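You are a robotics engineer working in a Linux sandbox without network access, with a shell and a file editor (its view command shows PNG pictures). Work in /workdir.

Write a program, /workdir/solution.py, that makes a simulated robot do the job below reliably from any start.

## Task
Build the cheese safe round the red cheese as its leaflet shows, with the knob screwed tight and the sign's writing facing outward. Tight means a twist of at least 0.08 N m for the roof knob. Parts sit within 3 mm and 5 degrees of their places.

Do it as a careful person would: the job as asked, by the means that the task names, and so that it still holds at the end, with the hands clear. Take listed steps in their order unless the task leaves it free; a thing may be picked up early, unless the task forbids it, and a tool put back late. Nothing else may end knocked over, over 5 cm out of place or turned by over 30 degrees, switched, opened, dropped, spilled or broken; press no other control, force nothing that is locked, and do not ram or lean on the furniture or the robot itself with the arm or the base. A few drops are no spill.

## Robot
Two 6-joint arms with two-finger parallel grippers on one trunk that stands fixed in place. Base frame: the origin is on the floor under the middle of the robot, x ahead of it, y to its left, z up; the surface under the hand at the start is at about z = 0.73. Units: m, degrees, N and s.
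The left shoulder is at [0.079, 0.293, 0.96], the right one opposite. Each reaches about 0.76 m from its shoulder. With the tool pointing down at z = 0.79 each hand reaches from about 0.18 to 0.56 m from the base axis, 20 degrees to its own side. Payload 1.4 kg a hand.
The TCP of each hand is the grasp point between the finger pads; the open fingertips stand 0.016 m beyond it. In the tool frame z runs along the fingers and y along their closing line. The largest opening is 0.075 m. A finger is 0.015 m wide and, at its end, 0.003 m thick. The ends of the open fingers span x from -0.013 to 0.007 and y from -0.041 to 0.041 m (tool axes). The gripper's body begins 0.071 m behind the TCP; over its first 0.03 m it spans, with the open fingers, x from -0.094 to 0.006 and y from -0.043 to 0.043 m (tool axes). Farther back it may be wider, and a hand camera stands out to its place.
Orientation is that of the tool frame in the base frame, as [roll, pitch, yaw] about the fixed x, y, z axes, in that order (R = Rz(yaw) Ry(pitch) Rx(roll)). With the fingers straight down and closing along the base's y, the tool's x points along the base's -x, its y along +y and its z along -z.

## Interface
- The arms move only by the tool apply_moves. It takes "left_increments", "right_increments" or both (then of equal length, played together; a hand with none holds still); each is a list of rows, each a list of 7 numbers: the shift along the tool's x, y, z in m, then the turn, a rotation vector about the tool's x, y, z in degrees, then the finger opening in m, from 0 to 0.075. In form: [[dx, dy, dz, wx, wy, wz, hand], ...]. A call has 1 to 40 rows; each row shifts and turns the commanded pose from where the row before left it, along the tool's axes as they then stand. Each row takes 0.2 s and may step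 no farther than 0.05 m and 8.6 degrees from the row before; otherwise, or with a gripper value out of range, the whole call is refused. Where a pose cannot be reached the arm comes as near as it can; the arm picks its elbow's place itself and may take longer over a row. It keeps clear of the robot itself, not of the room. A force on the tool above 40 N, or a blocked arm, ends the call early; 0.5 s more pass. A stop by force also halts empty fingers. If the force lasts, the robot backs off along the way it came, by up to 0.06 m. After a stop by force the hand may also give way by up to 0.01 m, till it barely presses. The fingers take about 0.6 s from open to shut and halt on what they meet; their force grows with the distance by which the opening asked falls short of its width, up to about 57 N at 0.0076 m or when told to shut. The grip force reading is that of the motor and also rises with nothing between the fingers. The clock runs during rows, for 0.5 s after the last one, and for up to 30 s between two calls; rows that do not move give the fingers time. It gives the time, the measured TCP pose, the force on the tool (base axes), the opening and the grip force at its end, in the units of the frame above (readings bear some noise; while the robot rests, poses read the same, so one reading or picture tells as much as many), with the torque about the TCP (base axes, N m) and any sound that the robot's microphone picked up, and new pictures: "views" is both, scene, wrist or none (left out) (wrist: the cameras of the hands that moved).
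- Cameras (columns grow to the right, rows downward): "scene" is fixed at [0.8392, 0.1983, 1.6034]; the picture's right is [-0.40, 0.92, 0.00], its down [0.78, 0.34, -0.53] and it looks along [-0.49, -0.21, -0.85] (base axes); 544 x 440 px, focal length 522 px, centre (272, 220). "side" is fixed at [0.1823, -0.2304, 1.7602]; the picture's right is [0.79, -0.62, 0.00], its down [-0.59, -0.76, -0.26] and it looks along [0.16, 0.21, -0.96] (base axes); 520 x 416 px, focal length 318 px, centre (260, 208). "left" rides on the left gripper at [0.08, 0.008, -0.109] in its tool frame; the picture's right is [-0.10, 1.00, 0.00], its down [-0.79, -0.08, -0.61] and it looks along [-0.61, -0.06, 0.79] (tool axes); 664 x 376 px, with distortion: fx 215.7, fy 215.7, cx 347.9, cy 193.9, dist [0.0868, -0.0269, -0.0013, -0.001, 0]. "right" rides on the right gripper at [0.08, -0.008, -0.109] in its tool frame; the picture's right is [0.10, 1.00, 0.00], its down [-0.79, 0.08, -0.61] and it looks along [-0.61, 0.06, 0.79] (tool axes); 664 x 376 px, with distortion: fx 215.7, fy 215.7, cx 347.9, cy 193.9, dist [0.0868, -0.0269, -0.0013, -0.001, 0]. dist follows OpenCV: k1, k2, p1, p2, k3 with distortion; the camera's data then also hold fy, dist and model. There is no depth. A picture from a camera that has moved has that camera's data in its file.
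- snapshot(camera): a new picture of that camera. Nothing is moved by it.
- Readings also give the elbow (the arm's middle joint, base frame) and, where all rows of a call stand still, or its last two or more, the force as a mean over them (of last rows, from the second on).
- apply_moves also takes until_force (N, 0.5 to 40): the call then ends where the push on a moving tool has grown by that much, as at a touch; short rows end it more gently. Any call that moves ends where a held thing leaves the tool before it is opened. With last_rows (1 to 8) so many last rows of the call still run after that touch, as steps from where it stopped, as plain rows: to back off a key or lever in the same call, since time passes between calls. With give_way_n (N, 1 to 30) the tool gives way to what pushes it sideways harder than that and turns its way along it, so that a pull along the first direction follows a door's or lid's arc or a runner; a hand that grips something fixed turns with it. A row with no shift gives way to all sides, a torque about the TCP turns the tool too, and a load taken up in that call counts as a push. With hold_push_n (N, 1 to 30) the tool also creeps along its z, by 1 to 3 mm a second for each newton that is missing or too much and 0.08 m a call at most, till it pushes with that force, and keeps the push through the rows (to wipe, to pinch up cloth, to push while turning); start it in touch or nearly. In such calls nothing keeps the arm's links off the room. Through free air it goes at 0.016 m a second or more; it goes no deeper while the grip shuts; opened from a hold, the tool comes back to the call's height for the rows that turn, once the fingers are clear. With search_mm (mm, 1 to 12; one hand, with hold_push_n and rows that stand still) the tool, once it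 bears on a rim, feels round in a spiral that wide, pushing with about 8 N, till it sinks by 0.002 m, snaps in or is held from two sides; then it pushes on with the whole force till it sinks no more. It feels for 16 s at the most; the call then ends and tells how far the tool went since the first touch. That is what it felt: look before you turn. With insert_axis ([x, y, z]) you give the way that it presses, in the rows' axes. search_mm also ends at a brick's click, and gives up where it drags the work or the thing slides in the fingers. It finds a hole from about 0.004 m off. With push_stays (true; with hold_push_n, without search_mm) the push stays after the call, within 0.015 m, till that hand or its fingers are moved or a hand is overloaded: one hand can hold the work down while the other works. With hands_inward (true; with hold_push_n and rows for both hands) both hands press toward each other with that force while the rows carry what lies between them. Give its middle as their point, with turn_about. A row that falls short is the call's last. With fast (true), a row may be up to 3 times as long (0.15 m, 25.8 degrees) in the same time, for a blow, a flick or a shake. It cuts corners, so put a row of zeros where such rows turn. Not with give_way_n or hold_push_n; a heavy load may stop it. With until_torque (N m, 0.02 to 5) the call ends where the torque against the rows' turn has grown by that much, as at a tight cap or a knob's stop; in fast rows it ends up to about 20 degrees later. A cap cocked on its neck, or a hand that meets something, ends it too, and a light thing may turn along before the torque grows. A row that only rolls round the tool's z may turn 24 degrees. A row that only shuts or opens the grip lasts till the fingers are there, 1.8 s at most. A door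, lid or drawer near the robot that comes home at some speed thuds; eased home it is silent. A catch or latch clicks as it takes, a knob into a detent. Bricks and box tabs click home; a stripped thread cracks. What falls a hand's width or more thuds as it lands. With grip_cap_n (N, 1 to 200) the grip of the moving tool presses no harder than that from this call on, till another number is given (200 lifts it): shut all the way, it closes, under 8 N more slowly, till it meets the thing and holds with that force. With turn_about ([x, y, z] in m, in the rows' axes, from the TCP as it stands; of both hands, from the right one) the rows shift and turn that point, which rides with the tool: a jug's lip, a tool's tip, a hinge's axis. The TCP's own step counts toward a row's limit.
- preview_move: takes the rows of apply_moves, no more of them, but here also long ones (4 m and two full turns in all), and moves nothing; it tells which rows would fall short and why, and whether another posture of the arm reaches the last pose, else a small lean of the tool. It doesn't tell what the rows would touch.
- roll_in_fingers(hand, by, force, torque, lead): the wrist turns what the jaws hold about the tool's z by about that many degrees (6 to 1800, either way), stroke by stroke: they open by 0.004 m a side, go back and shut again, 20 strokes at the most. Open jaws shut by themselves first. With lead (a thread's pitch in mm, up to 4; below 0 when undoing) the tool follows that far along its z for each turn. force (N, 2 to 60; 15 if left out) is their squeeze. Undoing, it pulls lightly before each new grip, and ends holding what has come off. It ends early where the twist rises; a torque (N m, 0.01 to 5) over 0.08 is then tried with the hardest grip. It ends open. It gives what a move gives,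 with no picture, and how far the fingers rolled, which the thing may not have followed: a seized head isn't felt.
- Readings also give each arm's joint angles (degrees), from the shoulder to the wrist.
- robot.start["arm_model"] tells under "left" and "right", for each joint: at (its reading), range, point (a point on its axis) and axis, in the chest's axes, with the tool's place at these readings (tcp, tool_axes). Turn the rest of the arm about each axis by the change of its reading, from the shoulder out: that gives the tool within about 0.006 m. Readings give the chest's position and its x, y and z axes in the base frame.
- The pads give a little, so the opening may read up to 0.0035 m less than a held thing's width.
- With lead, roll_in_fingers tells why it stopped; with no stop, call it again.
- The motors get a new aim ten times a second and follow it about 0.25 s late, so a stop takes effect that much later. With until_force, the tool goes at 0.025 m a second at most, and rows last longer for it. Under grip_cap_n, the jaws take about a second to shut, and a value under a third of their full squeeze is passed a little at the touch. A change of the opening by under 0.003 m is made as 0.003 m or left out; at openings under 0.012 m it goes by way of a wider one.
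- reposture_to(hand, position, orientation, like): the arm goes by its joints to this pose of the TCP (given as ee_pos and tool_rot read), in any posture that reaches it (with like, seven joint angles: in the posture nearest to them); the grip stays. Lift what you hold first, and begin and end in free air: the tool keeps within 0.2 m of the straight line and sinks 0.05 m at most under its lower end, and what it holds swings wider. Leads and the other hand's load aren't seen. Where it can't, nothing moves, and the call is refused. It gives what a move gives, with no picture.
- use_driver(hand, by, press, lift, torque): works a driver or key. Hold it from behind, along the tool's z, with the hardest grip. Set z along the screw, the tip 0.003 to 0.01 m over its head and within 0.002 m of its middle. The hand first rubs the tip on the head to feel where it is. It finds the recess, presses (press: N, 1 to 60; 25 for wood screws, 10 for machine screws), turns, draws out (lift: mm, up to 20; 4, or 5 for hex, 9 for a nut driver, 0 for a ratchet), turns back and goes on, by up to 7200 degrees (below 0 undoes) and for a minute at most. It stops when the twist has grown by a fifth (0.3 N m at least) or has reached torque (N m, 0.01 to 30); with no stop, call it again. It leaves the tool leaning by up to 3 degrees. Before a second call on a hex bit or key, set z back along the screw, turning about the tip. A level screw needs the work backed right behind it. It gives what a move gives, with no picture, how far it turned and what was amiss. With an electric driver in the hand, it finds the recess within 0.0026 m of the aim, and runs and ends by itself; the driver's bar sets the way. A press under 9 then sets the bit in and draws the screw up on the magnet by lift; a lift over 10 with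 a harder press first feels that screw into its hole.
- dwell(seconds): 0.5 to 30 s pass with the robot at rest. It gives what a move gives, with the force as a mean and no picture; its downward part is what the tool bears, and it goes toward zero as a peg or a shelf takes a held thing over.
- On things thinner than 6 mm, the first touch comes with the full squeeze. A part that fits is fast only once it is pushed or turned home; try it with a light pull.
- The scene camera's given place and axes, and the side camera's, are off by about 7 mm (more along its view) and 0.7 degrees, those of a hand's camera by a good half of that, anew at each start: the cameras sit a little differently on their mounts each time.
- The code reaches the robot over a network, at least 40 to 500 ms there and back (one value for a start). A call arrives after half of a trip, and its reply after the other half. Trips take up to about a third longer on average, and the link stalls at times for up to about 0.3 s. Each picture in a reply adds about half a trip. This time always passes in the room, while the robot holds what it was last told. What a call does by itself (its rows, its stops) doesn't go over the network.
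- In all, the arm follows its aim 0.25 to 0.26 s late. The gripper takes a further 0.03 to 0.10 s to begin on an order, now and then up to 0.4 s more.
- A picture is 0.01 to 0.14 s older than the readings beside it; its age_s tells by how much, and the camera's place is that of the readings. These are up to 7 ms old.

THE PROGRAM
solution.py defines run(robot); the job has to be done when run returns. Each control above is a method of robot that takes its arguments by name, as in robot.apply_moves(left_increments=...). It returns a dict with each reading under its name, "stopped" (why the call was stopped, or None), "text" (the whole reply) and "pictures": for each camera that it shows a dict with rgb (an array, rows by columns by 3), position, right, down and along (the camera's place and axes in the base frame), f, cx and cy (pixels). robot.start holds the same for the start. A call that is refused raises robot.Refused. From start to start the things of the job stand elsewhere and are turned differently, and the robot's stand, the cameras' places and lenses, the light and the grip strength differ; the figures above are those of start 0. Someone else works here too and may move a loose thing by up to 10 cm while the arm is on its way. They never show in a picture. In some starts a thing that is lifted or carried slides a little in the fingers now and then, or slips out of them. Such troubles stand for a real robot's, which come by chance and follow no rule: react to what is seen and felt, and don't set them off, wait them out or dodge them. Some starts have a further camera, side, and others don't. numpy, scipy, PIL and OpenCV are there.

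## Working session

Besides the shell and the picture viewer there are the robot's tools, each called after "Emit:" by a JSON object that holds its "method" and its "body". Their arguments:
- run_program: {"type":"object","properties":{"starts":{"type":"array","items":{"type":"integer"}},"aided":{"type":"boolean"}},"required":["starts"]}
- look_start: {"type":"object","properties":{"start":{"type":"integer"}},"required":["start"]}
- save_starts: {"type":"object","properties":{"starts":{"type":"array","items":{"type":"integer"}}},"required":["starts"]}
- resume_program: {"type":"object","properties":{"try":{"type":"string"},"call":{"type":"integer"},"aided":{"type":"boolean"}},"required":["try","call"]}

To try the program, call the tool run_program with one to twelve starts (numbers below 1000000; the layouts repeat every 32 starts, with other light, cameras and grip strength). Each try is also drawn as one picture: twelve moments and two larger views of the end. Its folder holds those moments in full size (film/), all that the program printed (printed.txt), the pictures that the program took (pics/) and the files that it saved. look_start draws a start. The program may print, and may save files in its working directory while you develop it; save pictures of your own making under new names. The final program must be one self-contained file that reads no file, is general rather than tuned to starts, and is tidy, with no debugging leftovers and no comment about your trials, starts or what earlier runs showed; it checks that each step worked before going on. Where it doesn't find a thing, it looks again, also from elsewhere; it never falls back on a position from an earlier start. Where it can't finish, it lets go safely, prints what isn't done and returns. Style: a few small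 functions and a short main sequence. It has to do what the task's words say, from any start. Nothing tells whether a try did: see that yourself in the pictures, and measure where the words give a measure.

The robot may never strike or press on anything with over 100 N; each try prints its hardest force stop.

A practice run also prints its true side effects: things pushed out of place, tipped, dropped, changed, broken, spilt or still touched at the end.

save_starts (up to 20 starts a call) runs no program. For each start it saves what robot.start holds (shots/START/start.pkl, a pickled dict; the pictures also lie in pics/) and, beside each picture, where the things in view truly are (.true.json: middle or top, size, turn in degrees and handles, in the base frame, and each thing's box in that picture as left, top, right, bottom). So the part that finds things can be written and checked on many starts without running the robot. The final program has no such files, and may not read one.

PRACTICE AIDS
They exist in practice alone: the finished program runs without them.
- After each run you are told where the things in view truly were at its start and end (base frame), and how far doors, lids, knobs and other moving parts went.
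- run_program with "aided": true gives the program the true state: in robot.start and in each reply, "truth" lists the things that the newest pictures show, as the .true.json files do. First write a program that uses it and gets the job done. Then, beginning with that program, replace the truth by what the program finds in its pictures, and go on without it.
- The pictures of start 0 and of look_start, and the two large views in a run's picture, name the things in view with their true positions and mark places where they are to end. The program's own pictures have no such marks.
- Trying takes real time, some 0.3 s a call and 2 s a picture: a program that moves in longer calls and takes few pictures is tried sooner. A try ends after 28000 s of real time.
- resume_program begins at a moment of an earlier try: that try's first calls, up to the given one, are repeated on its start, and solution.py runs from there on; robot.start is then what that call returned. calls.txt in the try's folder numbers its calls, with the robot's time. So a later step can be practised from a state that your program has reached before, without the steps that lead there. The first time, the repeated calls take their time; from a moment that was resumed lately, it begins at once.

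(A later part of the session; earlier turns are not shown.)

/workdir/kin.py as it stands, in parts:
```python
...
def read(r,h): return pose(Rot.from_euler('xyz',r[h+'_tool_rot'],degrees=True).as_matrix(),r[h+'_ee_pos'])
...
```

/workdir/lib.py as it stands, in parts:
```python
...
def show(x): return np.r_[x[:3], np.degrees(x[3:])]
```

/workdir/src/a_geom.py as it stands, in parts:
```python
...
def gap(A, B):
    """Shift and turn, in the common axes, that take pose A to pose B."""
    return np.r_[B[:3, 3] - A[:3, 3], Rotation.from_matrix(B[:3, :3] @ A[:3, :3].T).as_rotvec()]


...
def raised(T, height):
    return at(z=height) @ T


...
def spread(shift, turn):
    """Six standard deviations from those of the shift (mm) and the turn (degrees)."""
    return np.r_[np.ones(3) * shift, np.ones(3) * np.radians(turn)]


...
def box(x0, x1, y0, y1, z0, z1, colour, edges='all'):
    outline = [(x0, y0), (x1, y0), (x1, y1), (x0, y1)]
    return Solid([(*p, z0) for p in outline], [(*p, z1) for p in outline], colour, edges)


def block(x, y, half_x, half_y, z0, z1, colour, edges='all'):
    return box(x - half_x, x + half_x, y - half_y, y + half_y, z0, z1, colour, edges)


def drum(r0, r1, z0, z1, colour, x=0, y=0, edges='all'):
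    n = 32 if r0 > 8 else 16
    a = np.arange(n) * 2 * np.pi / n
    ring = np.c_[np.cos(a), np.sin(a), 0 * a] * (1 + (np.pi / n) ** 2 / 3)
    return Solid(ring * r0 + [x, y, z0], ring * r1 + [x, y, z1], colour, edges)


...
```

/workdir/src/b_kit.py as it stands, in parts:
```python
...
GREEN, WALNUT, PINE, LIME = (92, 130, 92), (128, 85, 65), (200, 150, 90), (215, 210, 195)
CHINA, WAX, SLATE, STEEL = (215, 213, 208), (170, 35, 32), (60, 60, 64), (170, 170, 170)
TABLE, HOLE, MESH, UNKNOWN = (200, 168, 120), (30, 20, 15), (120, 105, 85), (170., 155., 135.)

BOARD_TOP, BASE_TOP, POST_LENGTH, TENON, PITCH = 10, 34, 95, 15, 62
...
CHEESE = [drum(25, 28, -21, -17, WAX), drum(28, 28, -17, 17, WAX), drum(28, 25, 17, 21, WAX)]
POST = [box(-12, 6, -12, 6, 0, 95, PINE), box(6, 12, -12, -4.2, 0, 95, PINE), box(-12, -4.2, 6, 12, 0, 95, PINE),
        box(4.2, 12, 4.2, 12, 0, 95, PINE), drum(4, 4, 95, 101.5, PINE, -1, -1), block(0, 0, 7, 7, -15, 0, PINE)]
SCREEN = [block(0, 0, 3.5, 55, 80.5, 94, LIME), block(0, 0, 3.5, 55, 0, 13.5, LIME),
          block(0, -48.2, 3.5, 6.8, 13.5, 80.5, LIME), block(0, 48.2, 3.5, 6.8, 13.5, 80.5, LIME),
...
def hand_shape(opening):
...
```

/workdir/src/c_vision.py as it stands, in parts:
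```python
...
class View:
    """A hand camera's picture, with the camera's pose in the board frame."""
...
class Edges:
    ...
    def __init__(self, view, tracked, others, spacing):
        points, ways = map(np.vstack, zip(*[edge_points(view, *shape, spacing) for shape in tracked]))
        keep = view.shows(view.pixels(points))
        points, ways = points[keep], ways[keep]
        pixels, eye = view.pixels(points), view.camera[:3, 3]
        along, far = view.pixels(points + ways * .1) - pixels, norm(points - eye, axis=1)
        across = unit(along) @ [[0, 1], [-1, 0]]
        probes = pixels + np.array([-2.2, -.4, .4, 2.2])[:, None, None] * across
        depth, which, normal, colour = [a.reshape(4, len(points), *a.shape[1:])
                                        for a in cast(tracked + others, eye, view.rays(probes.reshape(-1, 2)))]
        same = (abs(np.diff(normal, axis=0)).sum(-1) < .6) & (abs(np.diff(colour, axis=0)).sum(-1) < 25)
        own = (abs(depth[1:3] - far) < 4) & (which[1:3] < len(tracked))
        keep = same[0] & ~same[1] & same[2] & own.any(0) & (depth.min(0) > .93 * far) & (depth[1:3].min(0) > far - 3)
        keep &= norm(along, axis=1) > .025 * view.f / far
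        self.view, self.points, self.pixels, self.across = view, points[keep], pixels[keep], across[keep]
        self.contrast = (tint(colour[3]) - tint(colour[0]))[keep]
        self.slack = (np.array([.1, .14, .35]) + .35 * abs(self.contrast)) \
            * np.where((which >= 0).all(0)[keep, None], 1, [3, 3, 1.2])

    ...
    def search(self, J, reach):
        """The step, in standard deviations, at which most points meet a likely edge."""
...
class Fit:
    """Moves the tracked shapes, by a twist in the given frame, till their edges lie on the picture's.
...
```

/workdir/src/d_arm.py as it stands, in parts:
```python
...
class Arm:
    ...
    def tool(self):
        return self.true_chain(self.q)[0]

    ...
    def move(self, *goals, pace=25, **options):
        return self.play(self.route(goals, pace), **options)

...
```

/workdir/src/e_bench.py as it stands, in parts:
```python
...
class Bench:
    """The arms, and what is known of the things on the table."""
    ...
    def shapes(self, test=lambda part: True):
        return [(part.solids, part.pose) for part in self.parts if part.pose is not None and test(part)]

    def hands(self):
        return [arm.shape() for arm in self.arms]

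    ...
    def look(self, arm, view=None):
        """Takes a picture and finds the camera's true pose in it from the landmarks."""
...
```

View /workdir/v/a.png

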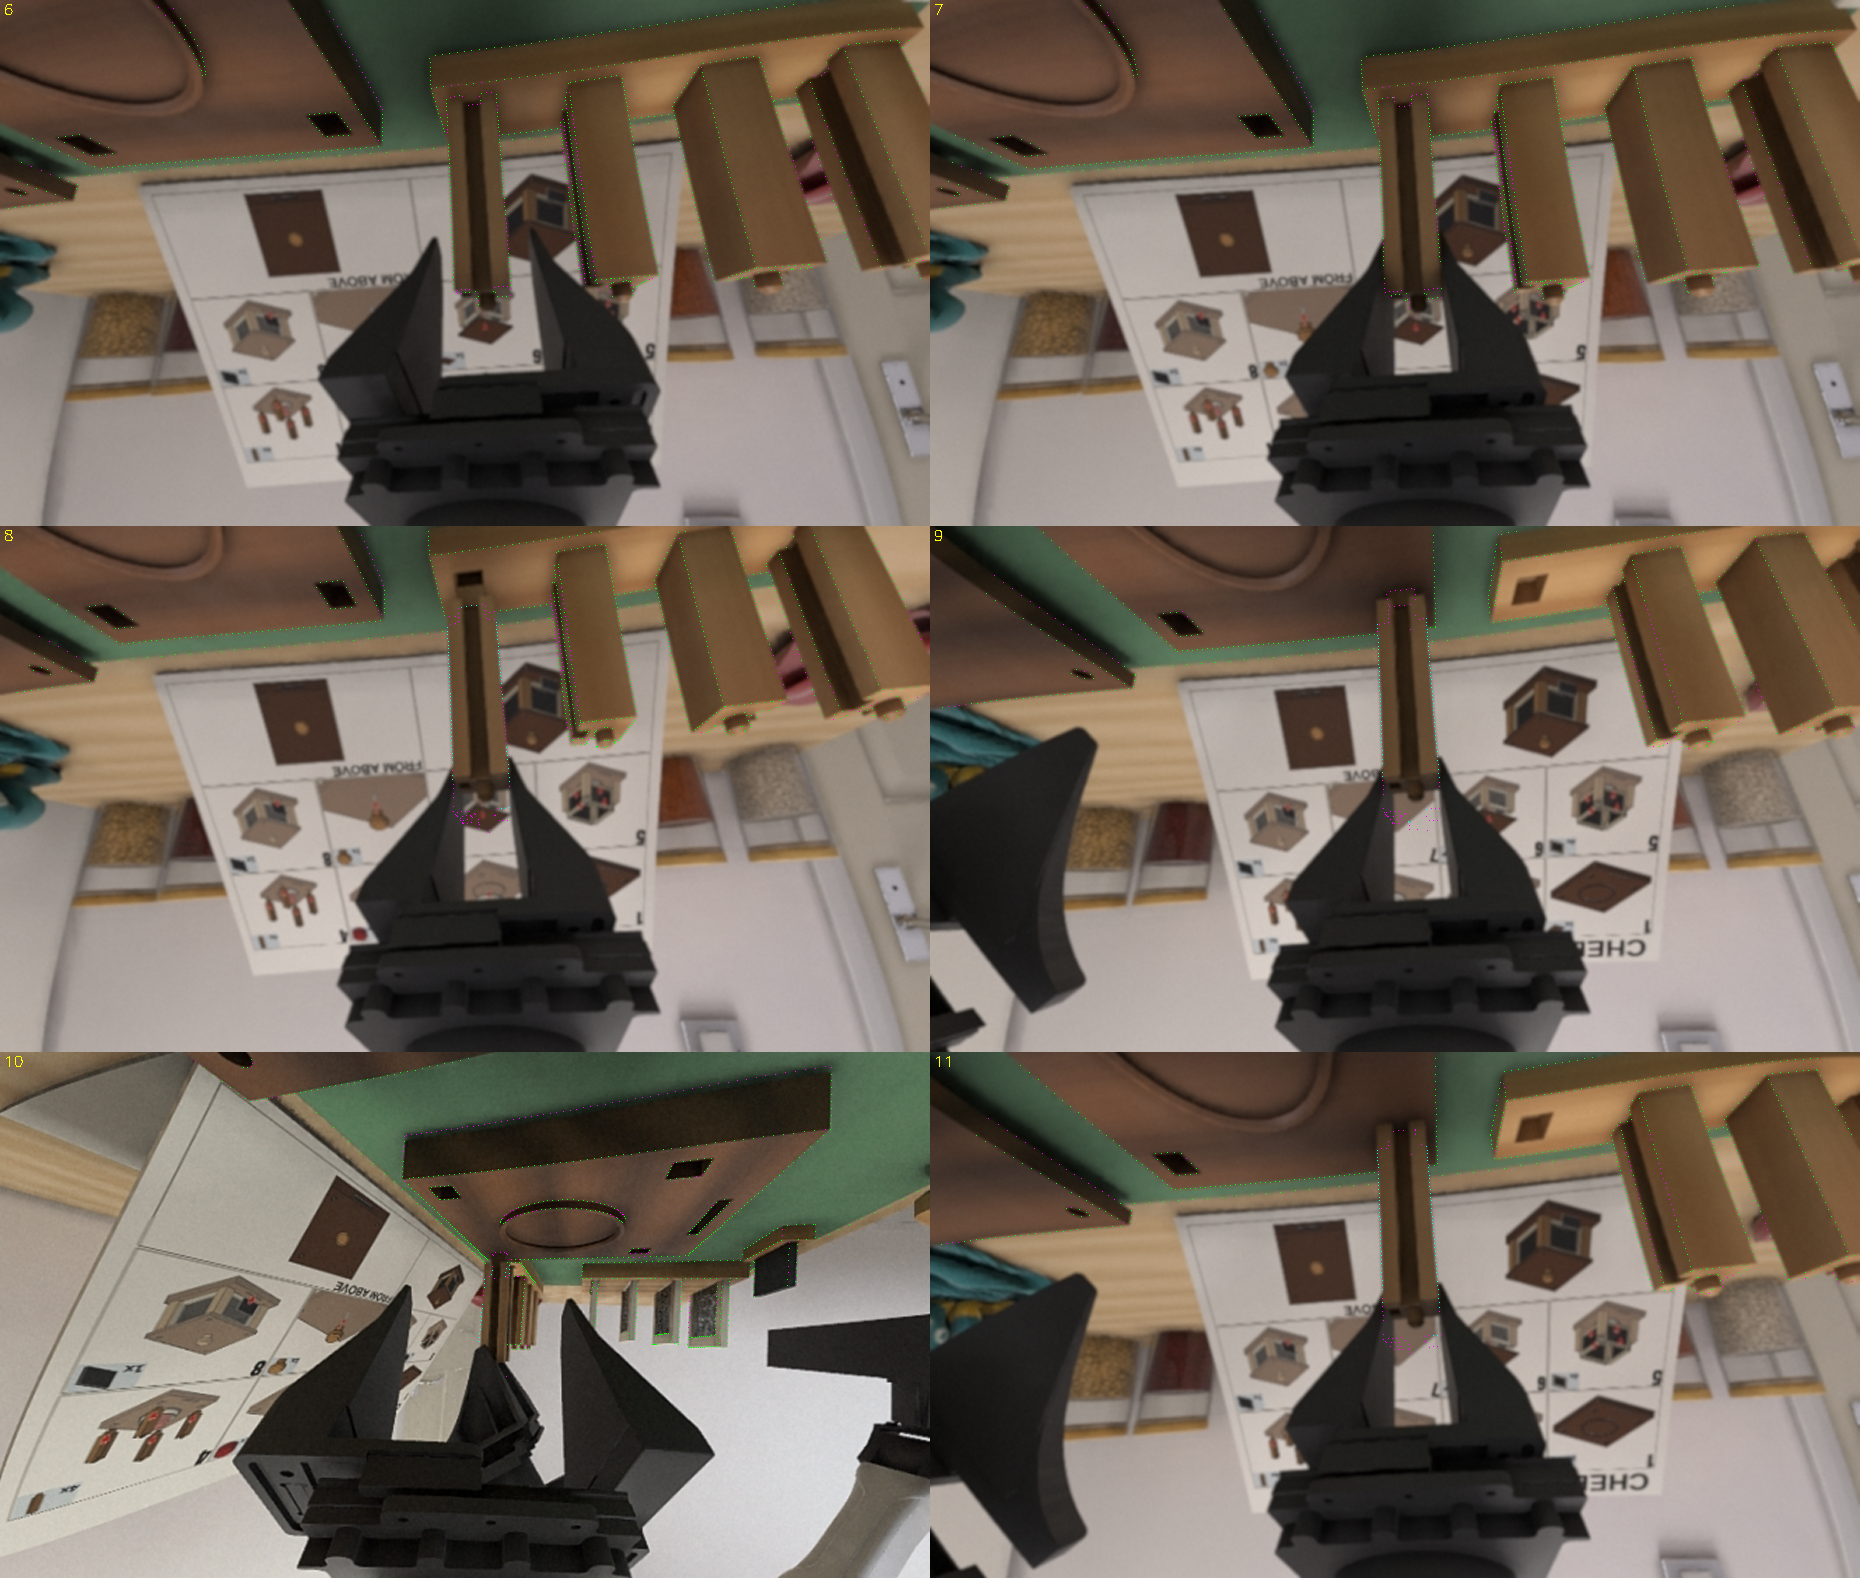

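```bash
cd /workdir; ls runs/013_start7 | grep -v "^[pms][0-9]"; ls runs/013_start7/film; python3 -c "
import cv2
im=cv2.imread('runs/013_start7/film.png');print(im.shape)
"; cat shots/7/pics/*scene*.true.json | python3 -c "
import json,sys
d=json.load(sys.stdin)
print(type(d)); 
for t in (d if isinstance(d,list) else d['things']): print(t)
" | cut -c1-330
```

```text
calls.txt
dev.log
film
film.png
pics
printed.txt
rec.pkl
solution.py
00_0s.png
01_5s.png
02_17s.png
03_23s.png
04_29s.png
05_42s.png
06_47s.png
07_58s.png
08_63s.png
09_69s.png
10_81s.png
11_81s.png
(1000, 1280, 3)
<class 'dict'>
{'name': 'corner post', 'centre': [0.605, 0.285, 0.802], 'size': [0.024, 0.024, 0.118], 'yaw': -90.0, 'tilt': 0, 'foot_top_z': [0.743, 0.861], 'box': [387, 128, 404, 162]}
{'name': 'corner post', 'centre': [0.605, 0.227, 0.802], 'size': [0.024, 0.024, 0.118], 'yaw': 0.0, 'tilt': 0, 'foot_top_z': [0.743, 0.861], 'box': [384, 146, 402, 179]}
{'name': 'corner post', 'centre': [0.605, 0.169, 0.802], 'size': [0.024, 0.024, 0.118], 'yaw': -90.0, 'tilt': 0, 'foot_top_z': [0.743, 0.861], 'box': [382, 164, 399, 197]}
{'name': 'corner post', 'centre': [0.605, 0.111, 0.802], 'size': [0.024, 0.024, 0.118], 'yaw': -180.0, 'tilt': 0, 'foot_top_z': [0.743, 0.861], 'box': [379, 183, 397, 219]}
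{'name': 'fly screen', 'centre': [0.365, 0.23, 0.79], 'size': [0.11, 0.007, 0.094], 'yaw': -90.0, 'tilt': 0, 'foot_top_z': [0.743, 0.837], 'box': [288, 121, 300, 176]}
{'name': 'fly screen', 'centre': [0.411, 0.23, 0.79], 'size': [0.11, 0.007, 0.094], 'yaw': -90.0, 'tilt': 0, 'foot_top_z': [0.743, 0.837], 'box': [306, 124, 319, 179]}
{'name': 'fly screen', 'centre': [0.457, 0.23, 0.79], 'size': [0.11, 0.007, 0.094], 'yaw': -90.0, 'tilt': 0, 'foot_top_z': [0.743, 0.837], 'box': [325, 127, 338, 182]}
{'name': 'fly screen', 'centre': [0.503, 0.23, 0.79], 'size': [0.11, 0.007, 0.094], 'yaw': -90.0, 'tilt': 0, 'foot_top_z': [0.743, 0.837], 'box': [344, 130, 357, 186]}
{'name': 'cheese dish', 'centre': [0.39, -0.175, 0.75], 'size': [0.076, 0.076, 0.02], 'yaw': -90.0, 'tilt': 0, 'foot_top_z': [0.74, 0.76], 'box': [248, 286, 284, 322]}
{'name': 'waxed cheese truckle', 'centre': [0.366, -0.322, 0.761], 'size': [0.056, 0.056, 0.042], 'yaw': 6.0, 'tilt': 0, 'foot_top_z': [0.74, 0.782], 'box': [222, 348, 251, 381]}
{'name': 'cheese safe roof', 'centre': [0.565, -0.24, 0.763], 'size': [0.16, 0.16, 0.025], 'yaw': -90.0, 'tilt': 0, 'foot_top_z': [0.751, 0.776], 'box': [296, 304, 389, 396]}
{'name': 'slate sign', 'centre': [0.36, 0.095, 0.765], 'size': [0.052, 0.005, 0.046], 'yaw': -90.0, 'tilt': 0, 'foot_top_z': [0.742, 0.788], 'box': [276, 184, 283, 211]}
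{'name': 'roof knob', 'centre': [0.329, -0.098, 0.755], 'size': [0.032, 0.032, 0.03], 'yaw': 20.0, 'tilt': 0, 'foot_top_z': [0.74, 0.77], 'box': [239, 258, 254, 274]}
{'name': 'green work board', 'centre': [0.49, -0.01, 0.745], 'size': [0.66, 0.326, 0.03], 'yaw': -90.0, 'tilt': 0, 'foot_top_z': [0.73, 0.76], 'box': [217, 139, 411, 410]}
{'name': 'cheese safe base', 'centre': [0.525, -0.022, 0.754], 'size': [0.16, 0.181, 0.029], 'yaw': -90.0, 'tilt': 0, 'foot_top_z': [0.74, 0.769], 'box': [293, 217, 386, 297]}
```

View /workdir/runs/013_start7/film.png

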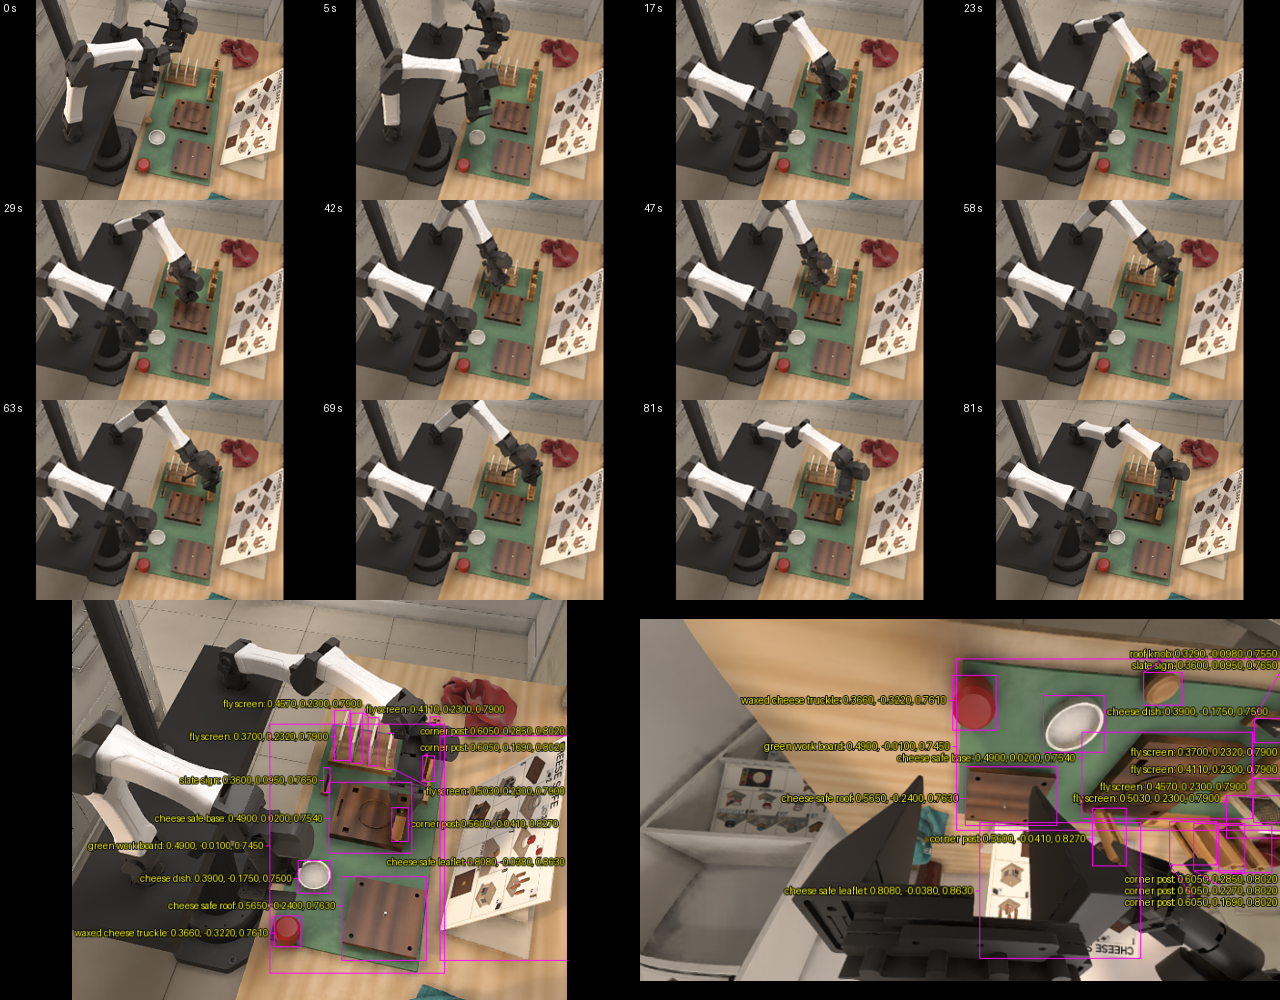

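```bash
cd /workdir; cat lib.py; cat t7.py | head -40; python3 -c "
import pickle
s=pickle.load(open('shots/0/start.pkl','rb'))
import numpy as np
print(s.keys()); m=s['arm_model']['left']; print(m['range']); print(np.round(m['point'],3)); print(m['tcp']); print({k:v for k,v in s['pictures']['left'].items() if k!='rgb'})
"
```

```text
import glob,pickle
exec(''.join(open(f).read() for f in sorted(glob.glob('/workdir/src/[a-h]_*.py'))))
np.set_printoptions(precision=2, suppress=True, linewidth=200)
def show(x): return np.r_[x[:3], np.degrees(x[3:])]
from lib import *
class R:
    def __init__(s,st): s.start=st
st=pickle.load(open('shots/1/start.pkl','rb'))
A={h:Arm(R(st),h) for h in('left','right')}
for a in A.values(): a.board=at(0,0,730)
def ml(h,B,p,zs,head,m=3):
    for l in range(0,91,5):
        if all(A[h].joints_for(B@aim((*p,z),head,l),m) is not None for z in zs): return l
    return 99
if __name__=='__main__':
  for x,y in [(535,-122),(535,-72),(535,-22),(535,28),(498,-97),(498,-47),(498,3),(475,-42),(475,8),(475,58),(435,-122),(435,-22),(435,28)]:
    for yaw in (0,20):
        B=at(x,y,0,yaw)
        print(x,y,yaw,'post FR',ml('left',B,(62,-62),(110,140),0),ml('left',B,(62,-62),(110,140),-90),'FL',ml('left',B,(62,62),(110,140),0),'NR',ml('left',B,(-62,-62),(110,140),0),
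          '| scr far',ml('left',B,(62,20),(125,235),-90),'right',ml('left',B,(-20,-62),(125,235),0),'left',ml('left',B,(-20,62),(125,235),0),'near',ml('left',B,(-62,20),(125,235),-90),
          '| R far',ml('right',B,(62,-20),(125,235),90),'right',ml('right',B,(-20,-62),(125,235),0),'knob',ml('left',B,(0,0),(165,185),-35-yaw),ml('right',B,(0,0),(165,185),30-yaw))
dict_keys(['stopped', 'text', 'time_s', 'left_ee_pos', 'left_tool_rot', 'left_contact_force', 'left_moment', 'left_grip_width', 'left_grip_force', 'left_joint angles', 'left_elbow', 'right_ee_pos', 'right_tool_rot', 'right_contact_force', 'right_moment', 'right_grip_width', 'right_grip_force', 'right_joint angles', 'right_elbow', 'chest position', 'chest axes', 'pictures', 'arm_model'])
[[-148.0, 173.0], [-88.0, 118.0], [0.0, 0.0], [2.0, 175.0], [-88.0, 88.0], [2.0, 178.0], [-118.0, 118.0]]
[[ 0.06   0.3   -0.041]
 [ 0.079  0.293  0.   ]
 [ 0.079  0.293  0.   ]
 [ 0.155  0.267  0.252]
 [ 0.393  0.184  0.244]
 [ 0.43   0.172  0.17 ]
 [ 0.393  0.184  0.135]]
[0.3488, 0.1839, 0.0038]
{'position': array([0.2688, 0.1922, 1.073 ]), 'right': array([ 0.0965,  0.9953, -0.0041]), 'down': array([ 0.7887, -0.074 ,  0.6103]), 'along': array([ 0.6072, -0.0622, -0.7921]), 'f': 215.7, 'cx': 347.9, 'cy': 193.9, 'fy': 215.7, 'dist': array([ 0.0868, -0.0269, -0.0013, -0.001 ,  0.    ]), 'model': 'radial', 'age_s': 0.013}
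```

```bash
cd /workdir; export OMP_NUM_THREADS=1; cat >> lib.py <<'E'
class FakeRobot:
    def __init__(s,st): s.start=st
def load(run,n):
    """bench, arm, view as they were when picture n of a run was taken"""
    import re
    run=sorted(glob.glob('/workdir/runs/'+run+'*'))[0]
    k=int(re.search(r'start(\d+)',run).group(1))
    st=pickle.load(open('/workdir/shots/%d/start.pkl'%(k%32),'rb')); s=pickle.load(open(run+'/s%03d.pkl'%n,'rb'))
    b=Bench(FakeRobot(st)); arm=b.left if s['side']=='left' else b.right
    for p,(name,T,l,g) in zip(b.parts,s['parts']): p.pose,p.landmark,p.grip=T,l,g
    arm.errors,arm.doubt,arm.q=s['errors'],s['doubt'],s['q']
    for a,(w,T) in zip(b.arms,s['hands']):
        a.width=w
        if a is not arm: a.shape=lambda w=w,T=T:(hand_shape(round(w,1)),T)
    pic=dict(s.get('lens') or st['pictures'][arm.side]); pic['rgb']=cv2.imread(run+'/p%03d.png'%n)[...,::-1]
    return b,arm,View(pic,s['camera'])
E
cat > t9.py <<'E'
from lib import *
import time
for run,n in (('014_start0',8),('014_start0',9),('014_start0',11),('014_start21',8),('014_start21',9)):
    b,arm,view=load(run,n); b.look(arm,view); part=b.posts[0]
    others=b.shapes(lambda p:p is not part)+b.hands()
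    for drop in (0,7,14,21):
        t=time.time()
        T=raised(part.pose,-drop)
        f=Fit(view,[(part.solids,T)],others,arm.tool(),spread([3,.5,3],[.7,3,1]),2.5)
        print(run,n,drop,'m %.3f n %d s %.1f'%(f.match,f.count,f.surprise),show(gap(part.pose,f.move@T)),'%.2f'%(time.time()-t))
E
python3 t9.py
```

```text
014_start0 8 0 m 0.322 n 194 s 2.9 [ 2.15 -1.84 -2.36 -0.57 -3.34  0.73] 0.04
014_start0 8 7 m 0.354 n 186 s 2.6 [ 0.82 -1.73 -5.45 -0.4  -1.33  0.79] 0.04
014_start0 8 14 m 0.339 n 195 s 2.4 [  0.87  -1.72 -14.17  -0.43  -1.67   0.85] 0.04
014_start0 8 21 m 0.370 n 197 s 2.9 [  1.65  -1.84 -16.85  -0.4   -2.22   0.33] 0.04
014_start0 9 0 m 0.390 n 160 s 1.4 [-0.42 -0.28  3.72  0.04  0.41  0.19] 0.04
014_start0 9 7 m 0.403 n 182 s 0.9 [-1.19 -0.22 -7.83  0.07  1.02  0.23] 0.04
014_start0 9 14 m 0.433 n 178 s 0.8 [  0.67  -0.41 -14.94  -0.07  -0.78   0.08] 0.04
014_start0 9 21 m 0.431 n 181 s 2.1 [  0.7   -0.41 -15.06  -0.05  -0.73   0.03] 0.04
014_start0 11 0 m 0.366 n 178 s 2.5 [ 1.6  -0.72 -6.33 -0.1  -1.25  0.5 ] 0.04
014_start0 11 7 m 0.371 n 171 s 1.4 [ 0.86 -0.68 -6.85 -0.01 -0.29  0.36] 0.05
014_start0 11 14 m 0.395 n 183 s 1.4 [  1.85  -0.77 -14.14  -0.08  -1.23   0.22] 0.04
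014_start0 11 21 m 0.406 n 178 s 2.6 [  1.8   -0.78 -14.28  -0.05  -1.08   0.1 ] 0.05
014_start21 8 0 m 0.391 n 149 s 1.4 [-1.21  0.48  1.05 -0.04  1.79 -0.26] 0.04
014_start21 8 7 m 0.360 n 171 s 1.6 [ 0.55  0.27 -4.56 -0.23 -0.41 -0.37] 0.04
014_start21 8 14 m 0.318 n 187 s 1.6 [  0.64   0.28 -11.56  -0.18  -0.32  -0.5 ] 0.04
014_start21 8 21 m 0.277 n 193 s 1.5 [ -0.75   0.45 -19.61  -0.12   0.68  -0.25] 0.04
014_start21 9 0 m 0.365 n 151 s 1.1 [-1.28 -0.11  2.56  0.13  1.44  0.13] 0.04
014_start21 9 7 m 0.333 n 155 s 0.9 [-0.01 -0.18 -4.61  0.04  0.02  0.08] 0.04
014_start21 9 14 m 0.296 n 174 s 0.8 [  0.03  -0.1  -12.21   0.12  -0.16  -0.06] 0.05
014_start21 9 21 m 0.264 n 184 s 1.3 [  0.    -0.1  -17.16   0.06   0.1    0.1 ] 0.05
```

```bash
cd /workdir; python3 pv.py 014_start21 5 6 8 9 -c 2 -s 3 -r 290,20,600,260; cp v/a.png v/b.png;  python3 pv.py 014_start21 5 6 8 9 -c 2 -s 3 -r 290,20,600,260 -x
```

```text
(no output)
```

View /workdir/v/b.png

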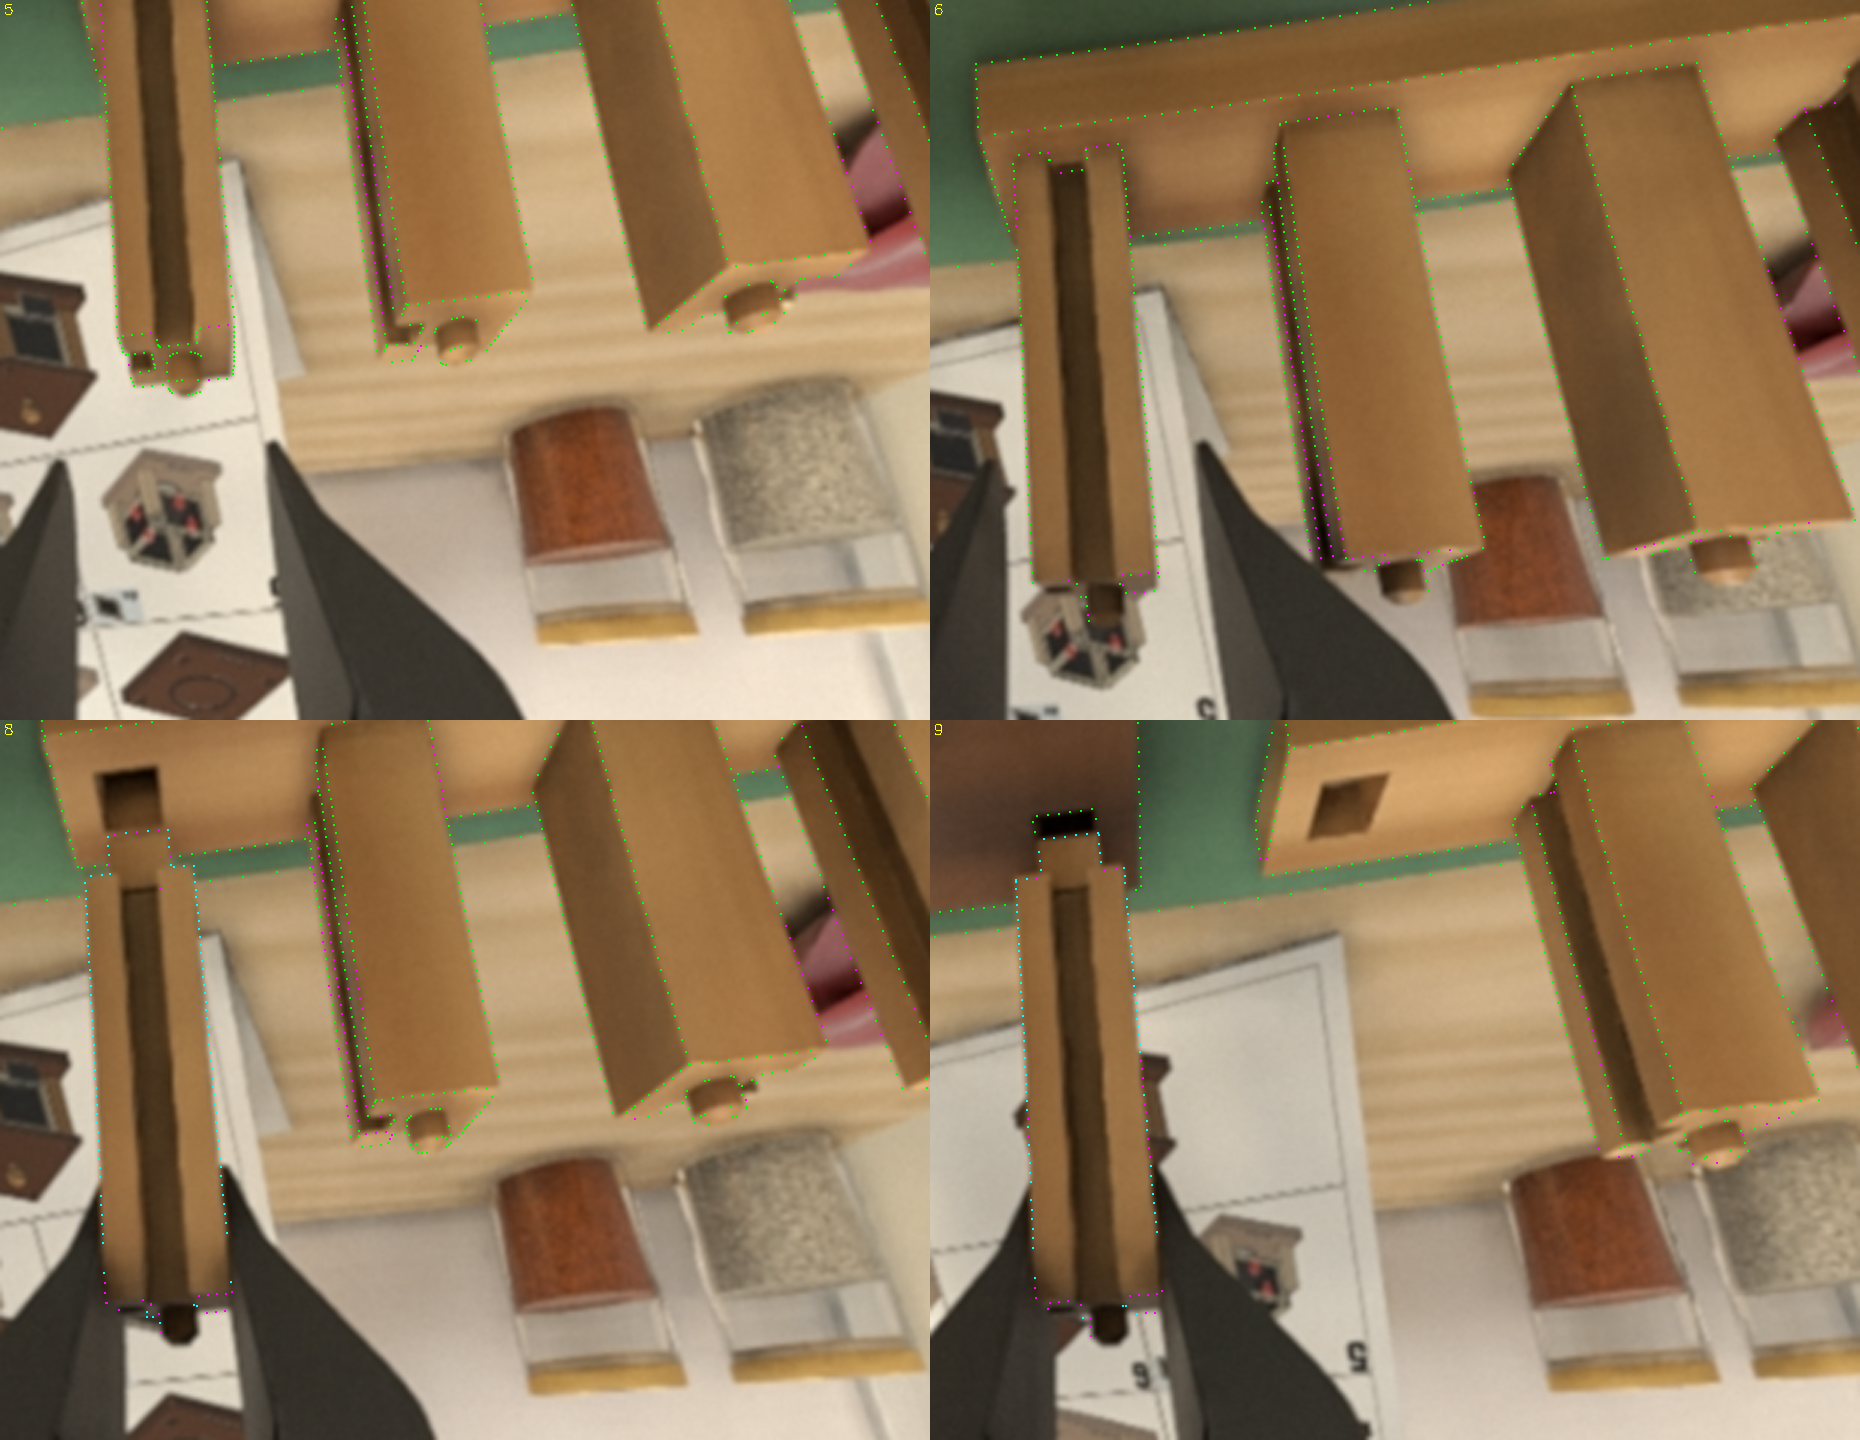

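```bash
cd /workdir; export OMP_NUM_THREADS=1; python3 - <<'E'
import re
s=open('src/b_kit.py').read()
s=s.replace("""POST = [box(-12, 6, -12, 6, 0, 95, PINE), box(6, 12, -12, -4.2, 0, 95, PINE), box(-12, -4.2, 6, 12, 0, 95, PINE),
        box(4.2, 12, 4.2, 12, 0, 95, PINE), drum(4, 4, 95, 101.5, PINE, -1, -1), block(0, 0, 7, 7, -15, 0, PINE)]""",
"""POST = [box(-12, 6, -12, 6, 0, 95, PINE), box(6, 12, -12, -4.2, 0, 95, PINE), box(-12, -4.2, 6, 12, 0, 95, PINE),
        box(4.2, 12, 4.2, 12, 0, 95, PINE), drum(4, 4, 95, 101.5, PINE, -1, -1), block(0, 0, 7, 7, -15, 0, PINE),
        box(6, 11.7, -4.2, 4.2, 0, 94, GROOVE, 'none'), box(-4.2, 4.2, 6, 11.7, 0, 94, GROOVE, 'none')]""")
s=s.replace("TABLE, HOLE, MESH, UNKNOWN = (200, 168, 120), (30, 20, 15), (120, 105, 85), (170., 155., 135.)",
"TABLE, HOLE, MESH, UNKNOWN = (200, 168, 120), (30, 20, 15), (120, 105, 85), (170., 155., 135.)\nGROOVE = (100, 72, 38)")
open('src/b_kit.py','w').write(s)
s=open('src/c_vision.py').read()
s=s.replace("1, [3, 3, 1.2])","1, [3, 3, 2.5])")
open('src/c_vision.py','w').write(s)
E
python3 t9.py
```

```text
014_start0 8 0 m 0.534 n 270 s 2.9 [-0.56 -1.58  1.3  -0.2   0.08  1.13] 0.04
014_start0 8 7 m 0.549 n 284 s 2.8 [ 1.06 -1.71 -5.62 -0.34 -1.65  1.01] 0.06
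014_start0 8 14 m 0.576 n 300 s 2.9 [  1.44  -1.77 -16.77  -0.36  -2.13   0.67] 0.05
014_start0 8 21 m 0.577 n 298 s 3.0 [  1.9   -1.82 -16.8   -0.38  -2.36   0.63] 0.05
014_start0 9 0 m 0.527 n 289 s 1.1 [ 0.93 -0.48 -1.58 -0.07 -1.25  0.3 ] 0.05
014_start0 9 7 m 0.571 n 283 s 0.9 [ 0.25 -0.42 -7.16 -0.01 -0.48  0.35] 0.05
014_start0 9 14 m 0.635 n 280 s 1.0 [  0.71  -0.49 -14.95  -0.04  -0.81   0.19] 0.05
014_start0 9 21 m 0.568 n 278 s 1.3 [ -0.18  -0.39 -18.36   0.01   0.03   0.38] 0.05
014_start0 11 0 m 0.530 n 270 s 1.9 [ 1.48 -0.84  0.78 -0.01 -1.    0.72] 0.04
014_start0 11 7 m 0.547 n 277 s 1.8 [ 1.73 -0.85 -6.49 -0.02 -1.17  0.63] 0.05
014_start0 11 14 m 0.605 n 276 s 1.8 [  2.21  -0.91 -14.12  -0.03  -1.48   0.37] 0.05
014_start0 11 21 m 0.571 n 256 s 1.9 [  1.82  -0.81 -18.9   -0.    -1.02   0.61] 0.05
014_start21 8 0 m 0.625 n 270 s 1.3 [ 0.09  0.27  0.05 -0.25  0.22  0.02] 0.05
014_start21 8 7 m 0.551 n 275 s 1.3 [-0.6   0.25 -7.08 -0.24  0.56 -0.24] 0.05
014_start21 8 14 m 0.502 n 292 s 1.6 [  0.68   0.14 -11.87  -0.29  -0.41  -0.37] 0.05
014_start21 8 21 m 0.432 n 302 s 1.5 [ -0.37   0.26 -20.13  -0.26   0.13  -0.12] 0.05
014_start21 9 0 m 0.577 n 277 s 1.0 [ 0.99 -0.44 -0.33 -0.09 -1.2   0.49] 0.03
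014_start21 9 7 m 0.546 n 268 s 1.2 [-0.14 -0.36 -4.51 -0.02 -0.01  0.45] 0.05
014_start21 9 14 m 0.494 n 266 s 1.2 [ -0.29  -0.38 -11.13  -0.02   0.15   0.22] 0.05
014_start21 9 21 m 0.436 n 280 s 1.3 [ -0.36  -0.33 -17.71  -0.03   0.18   0.33] 0.05
```

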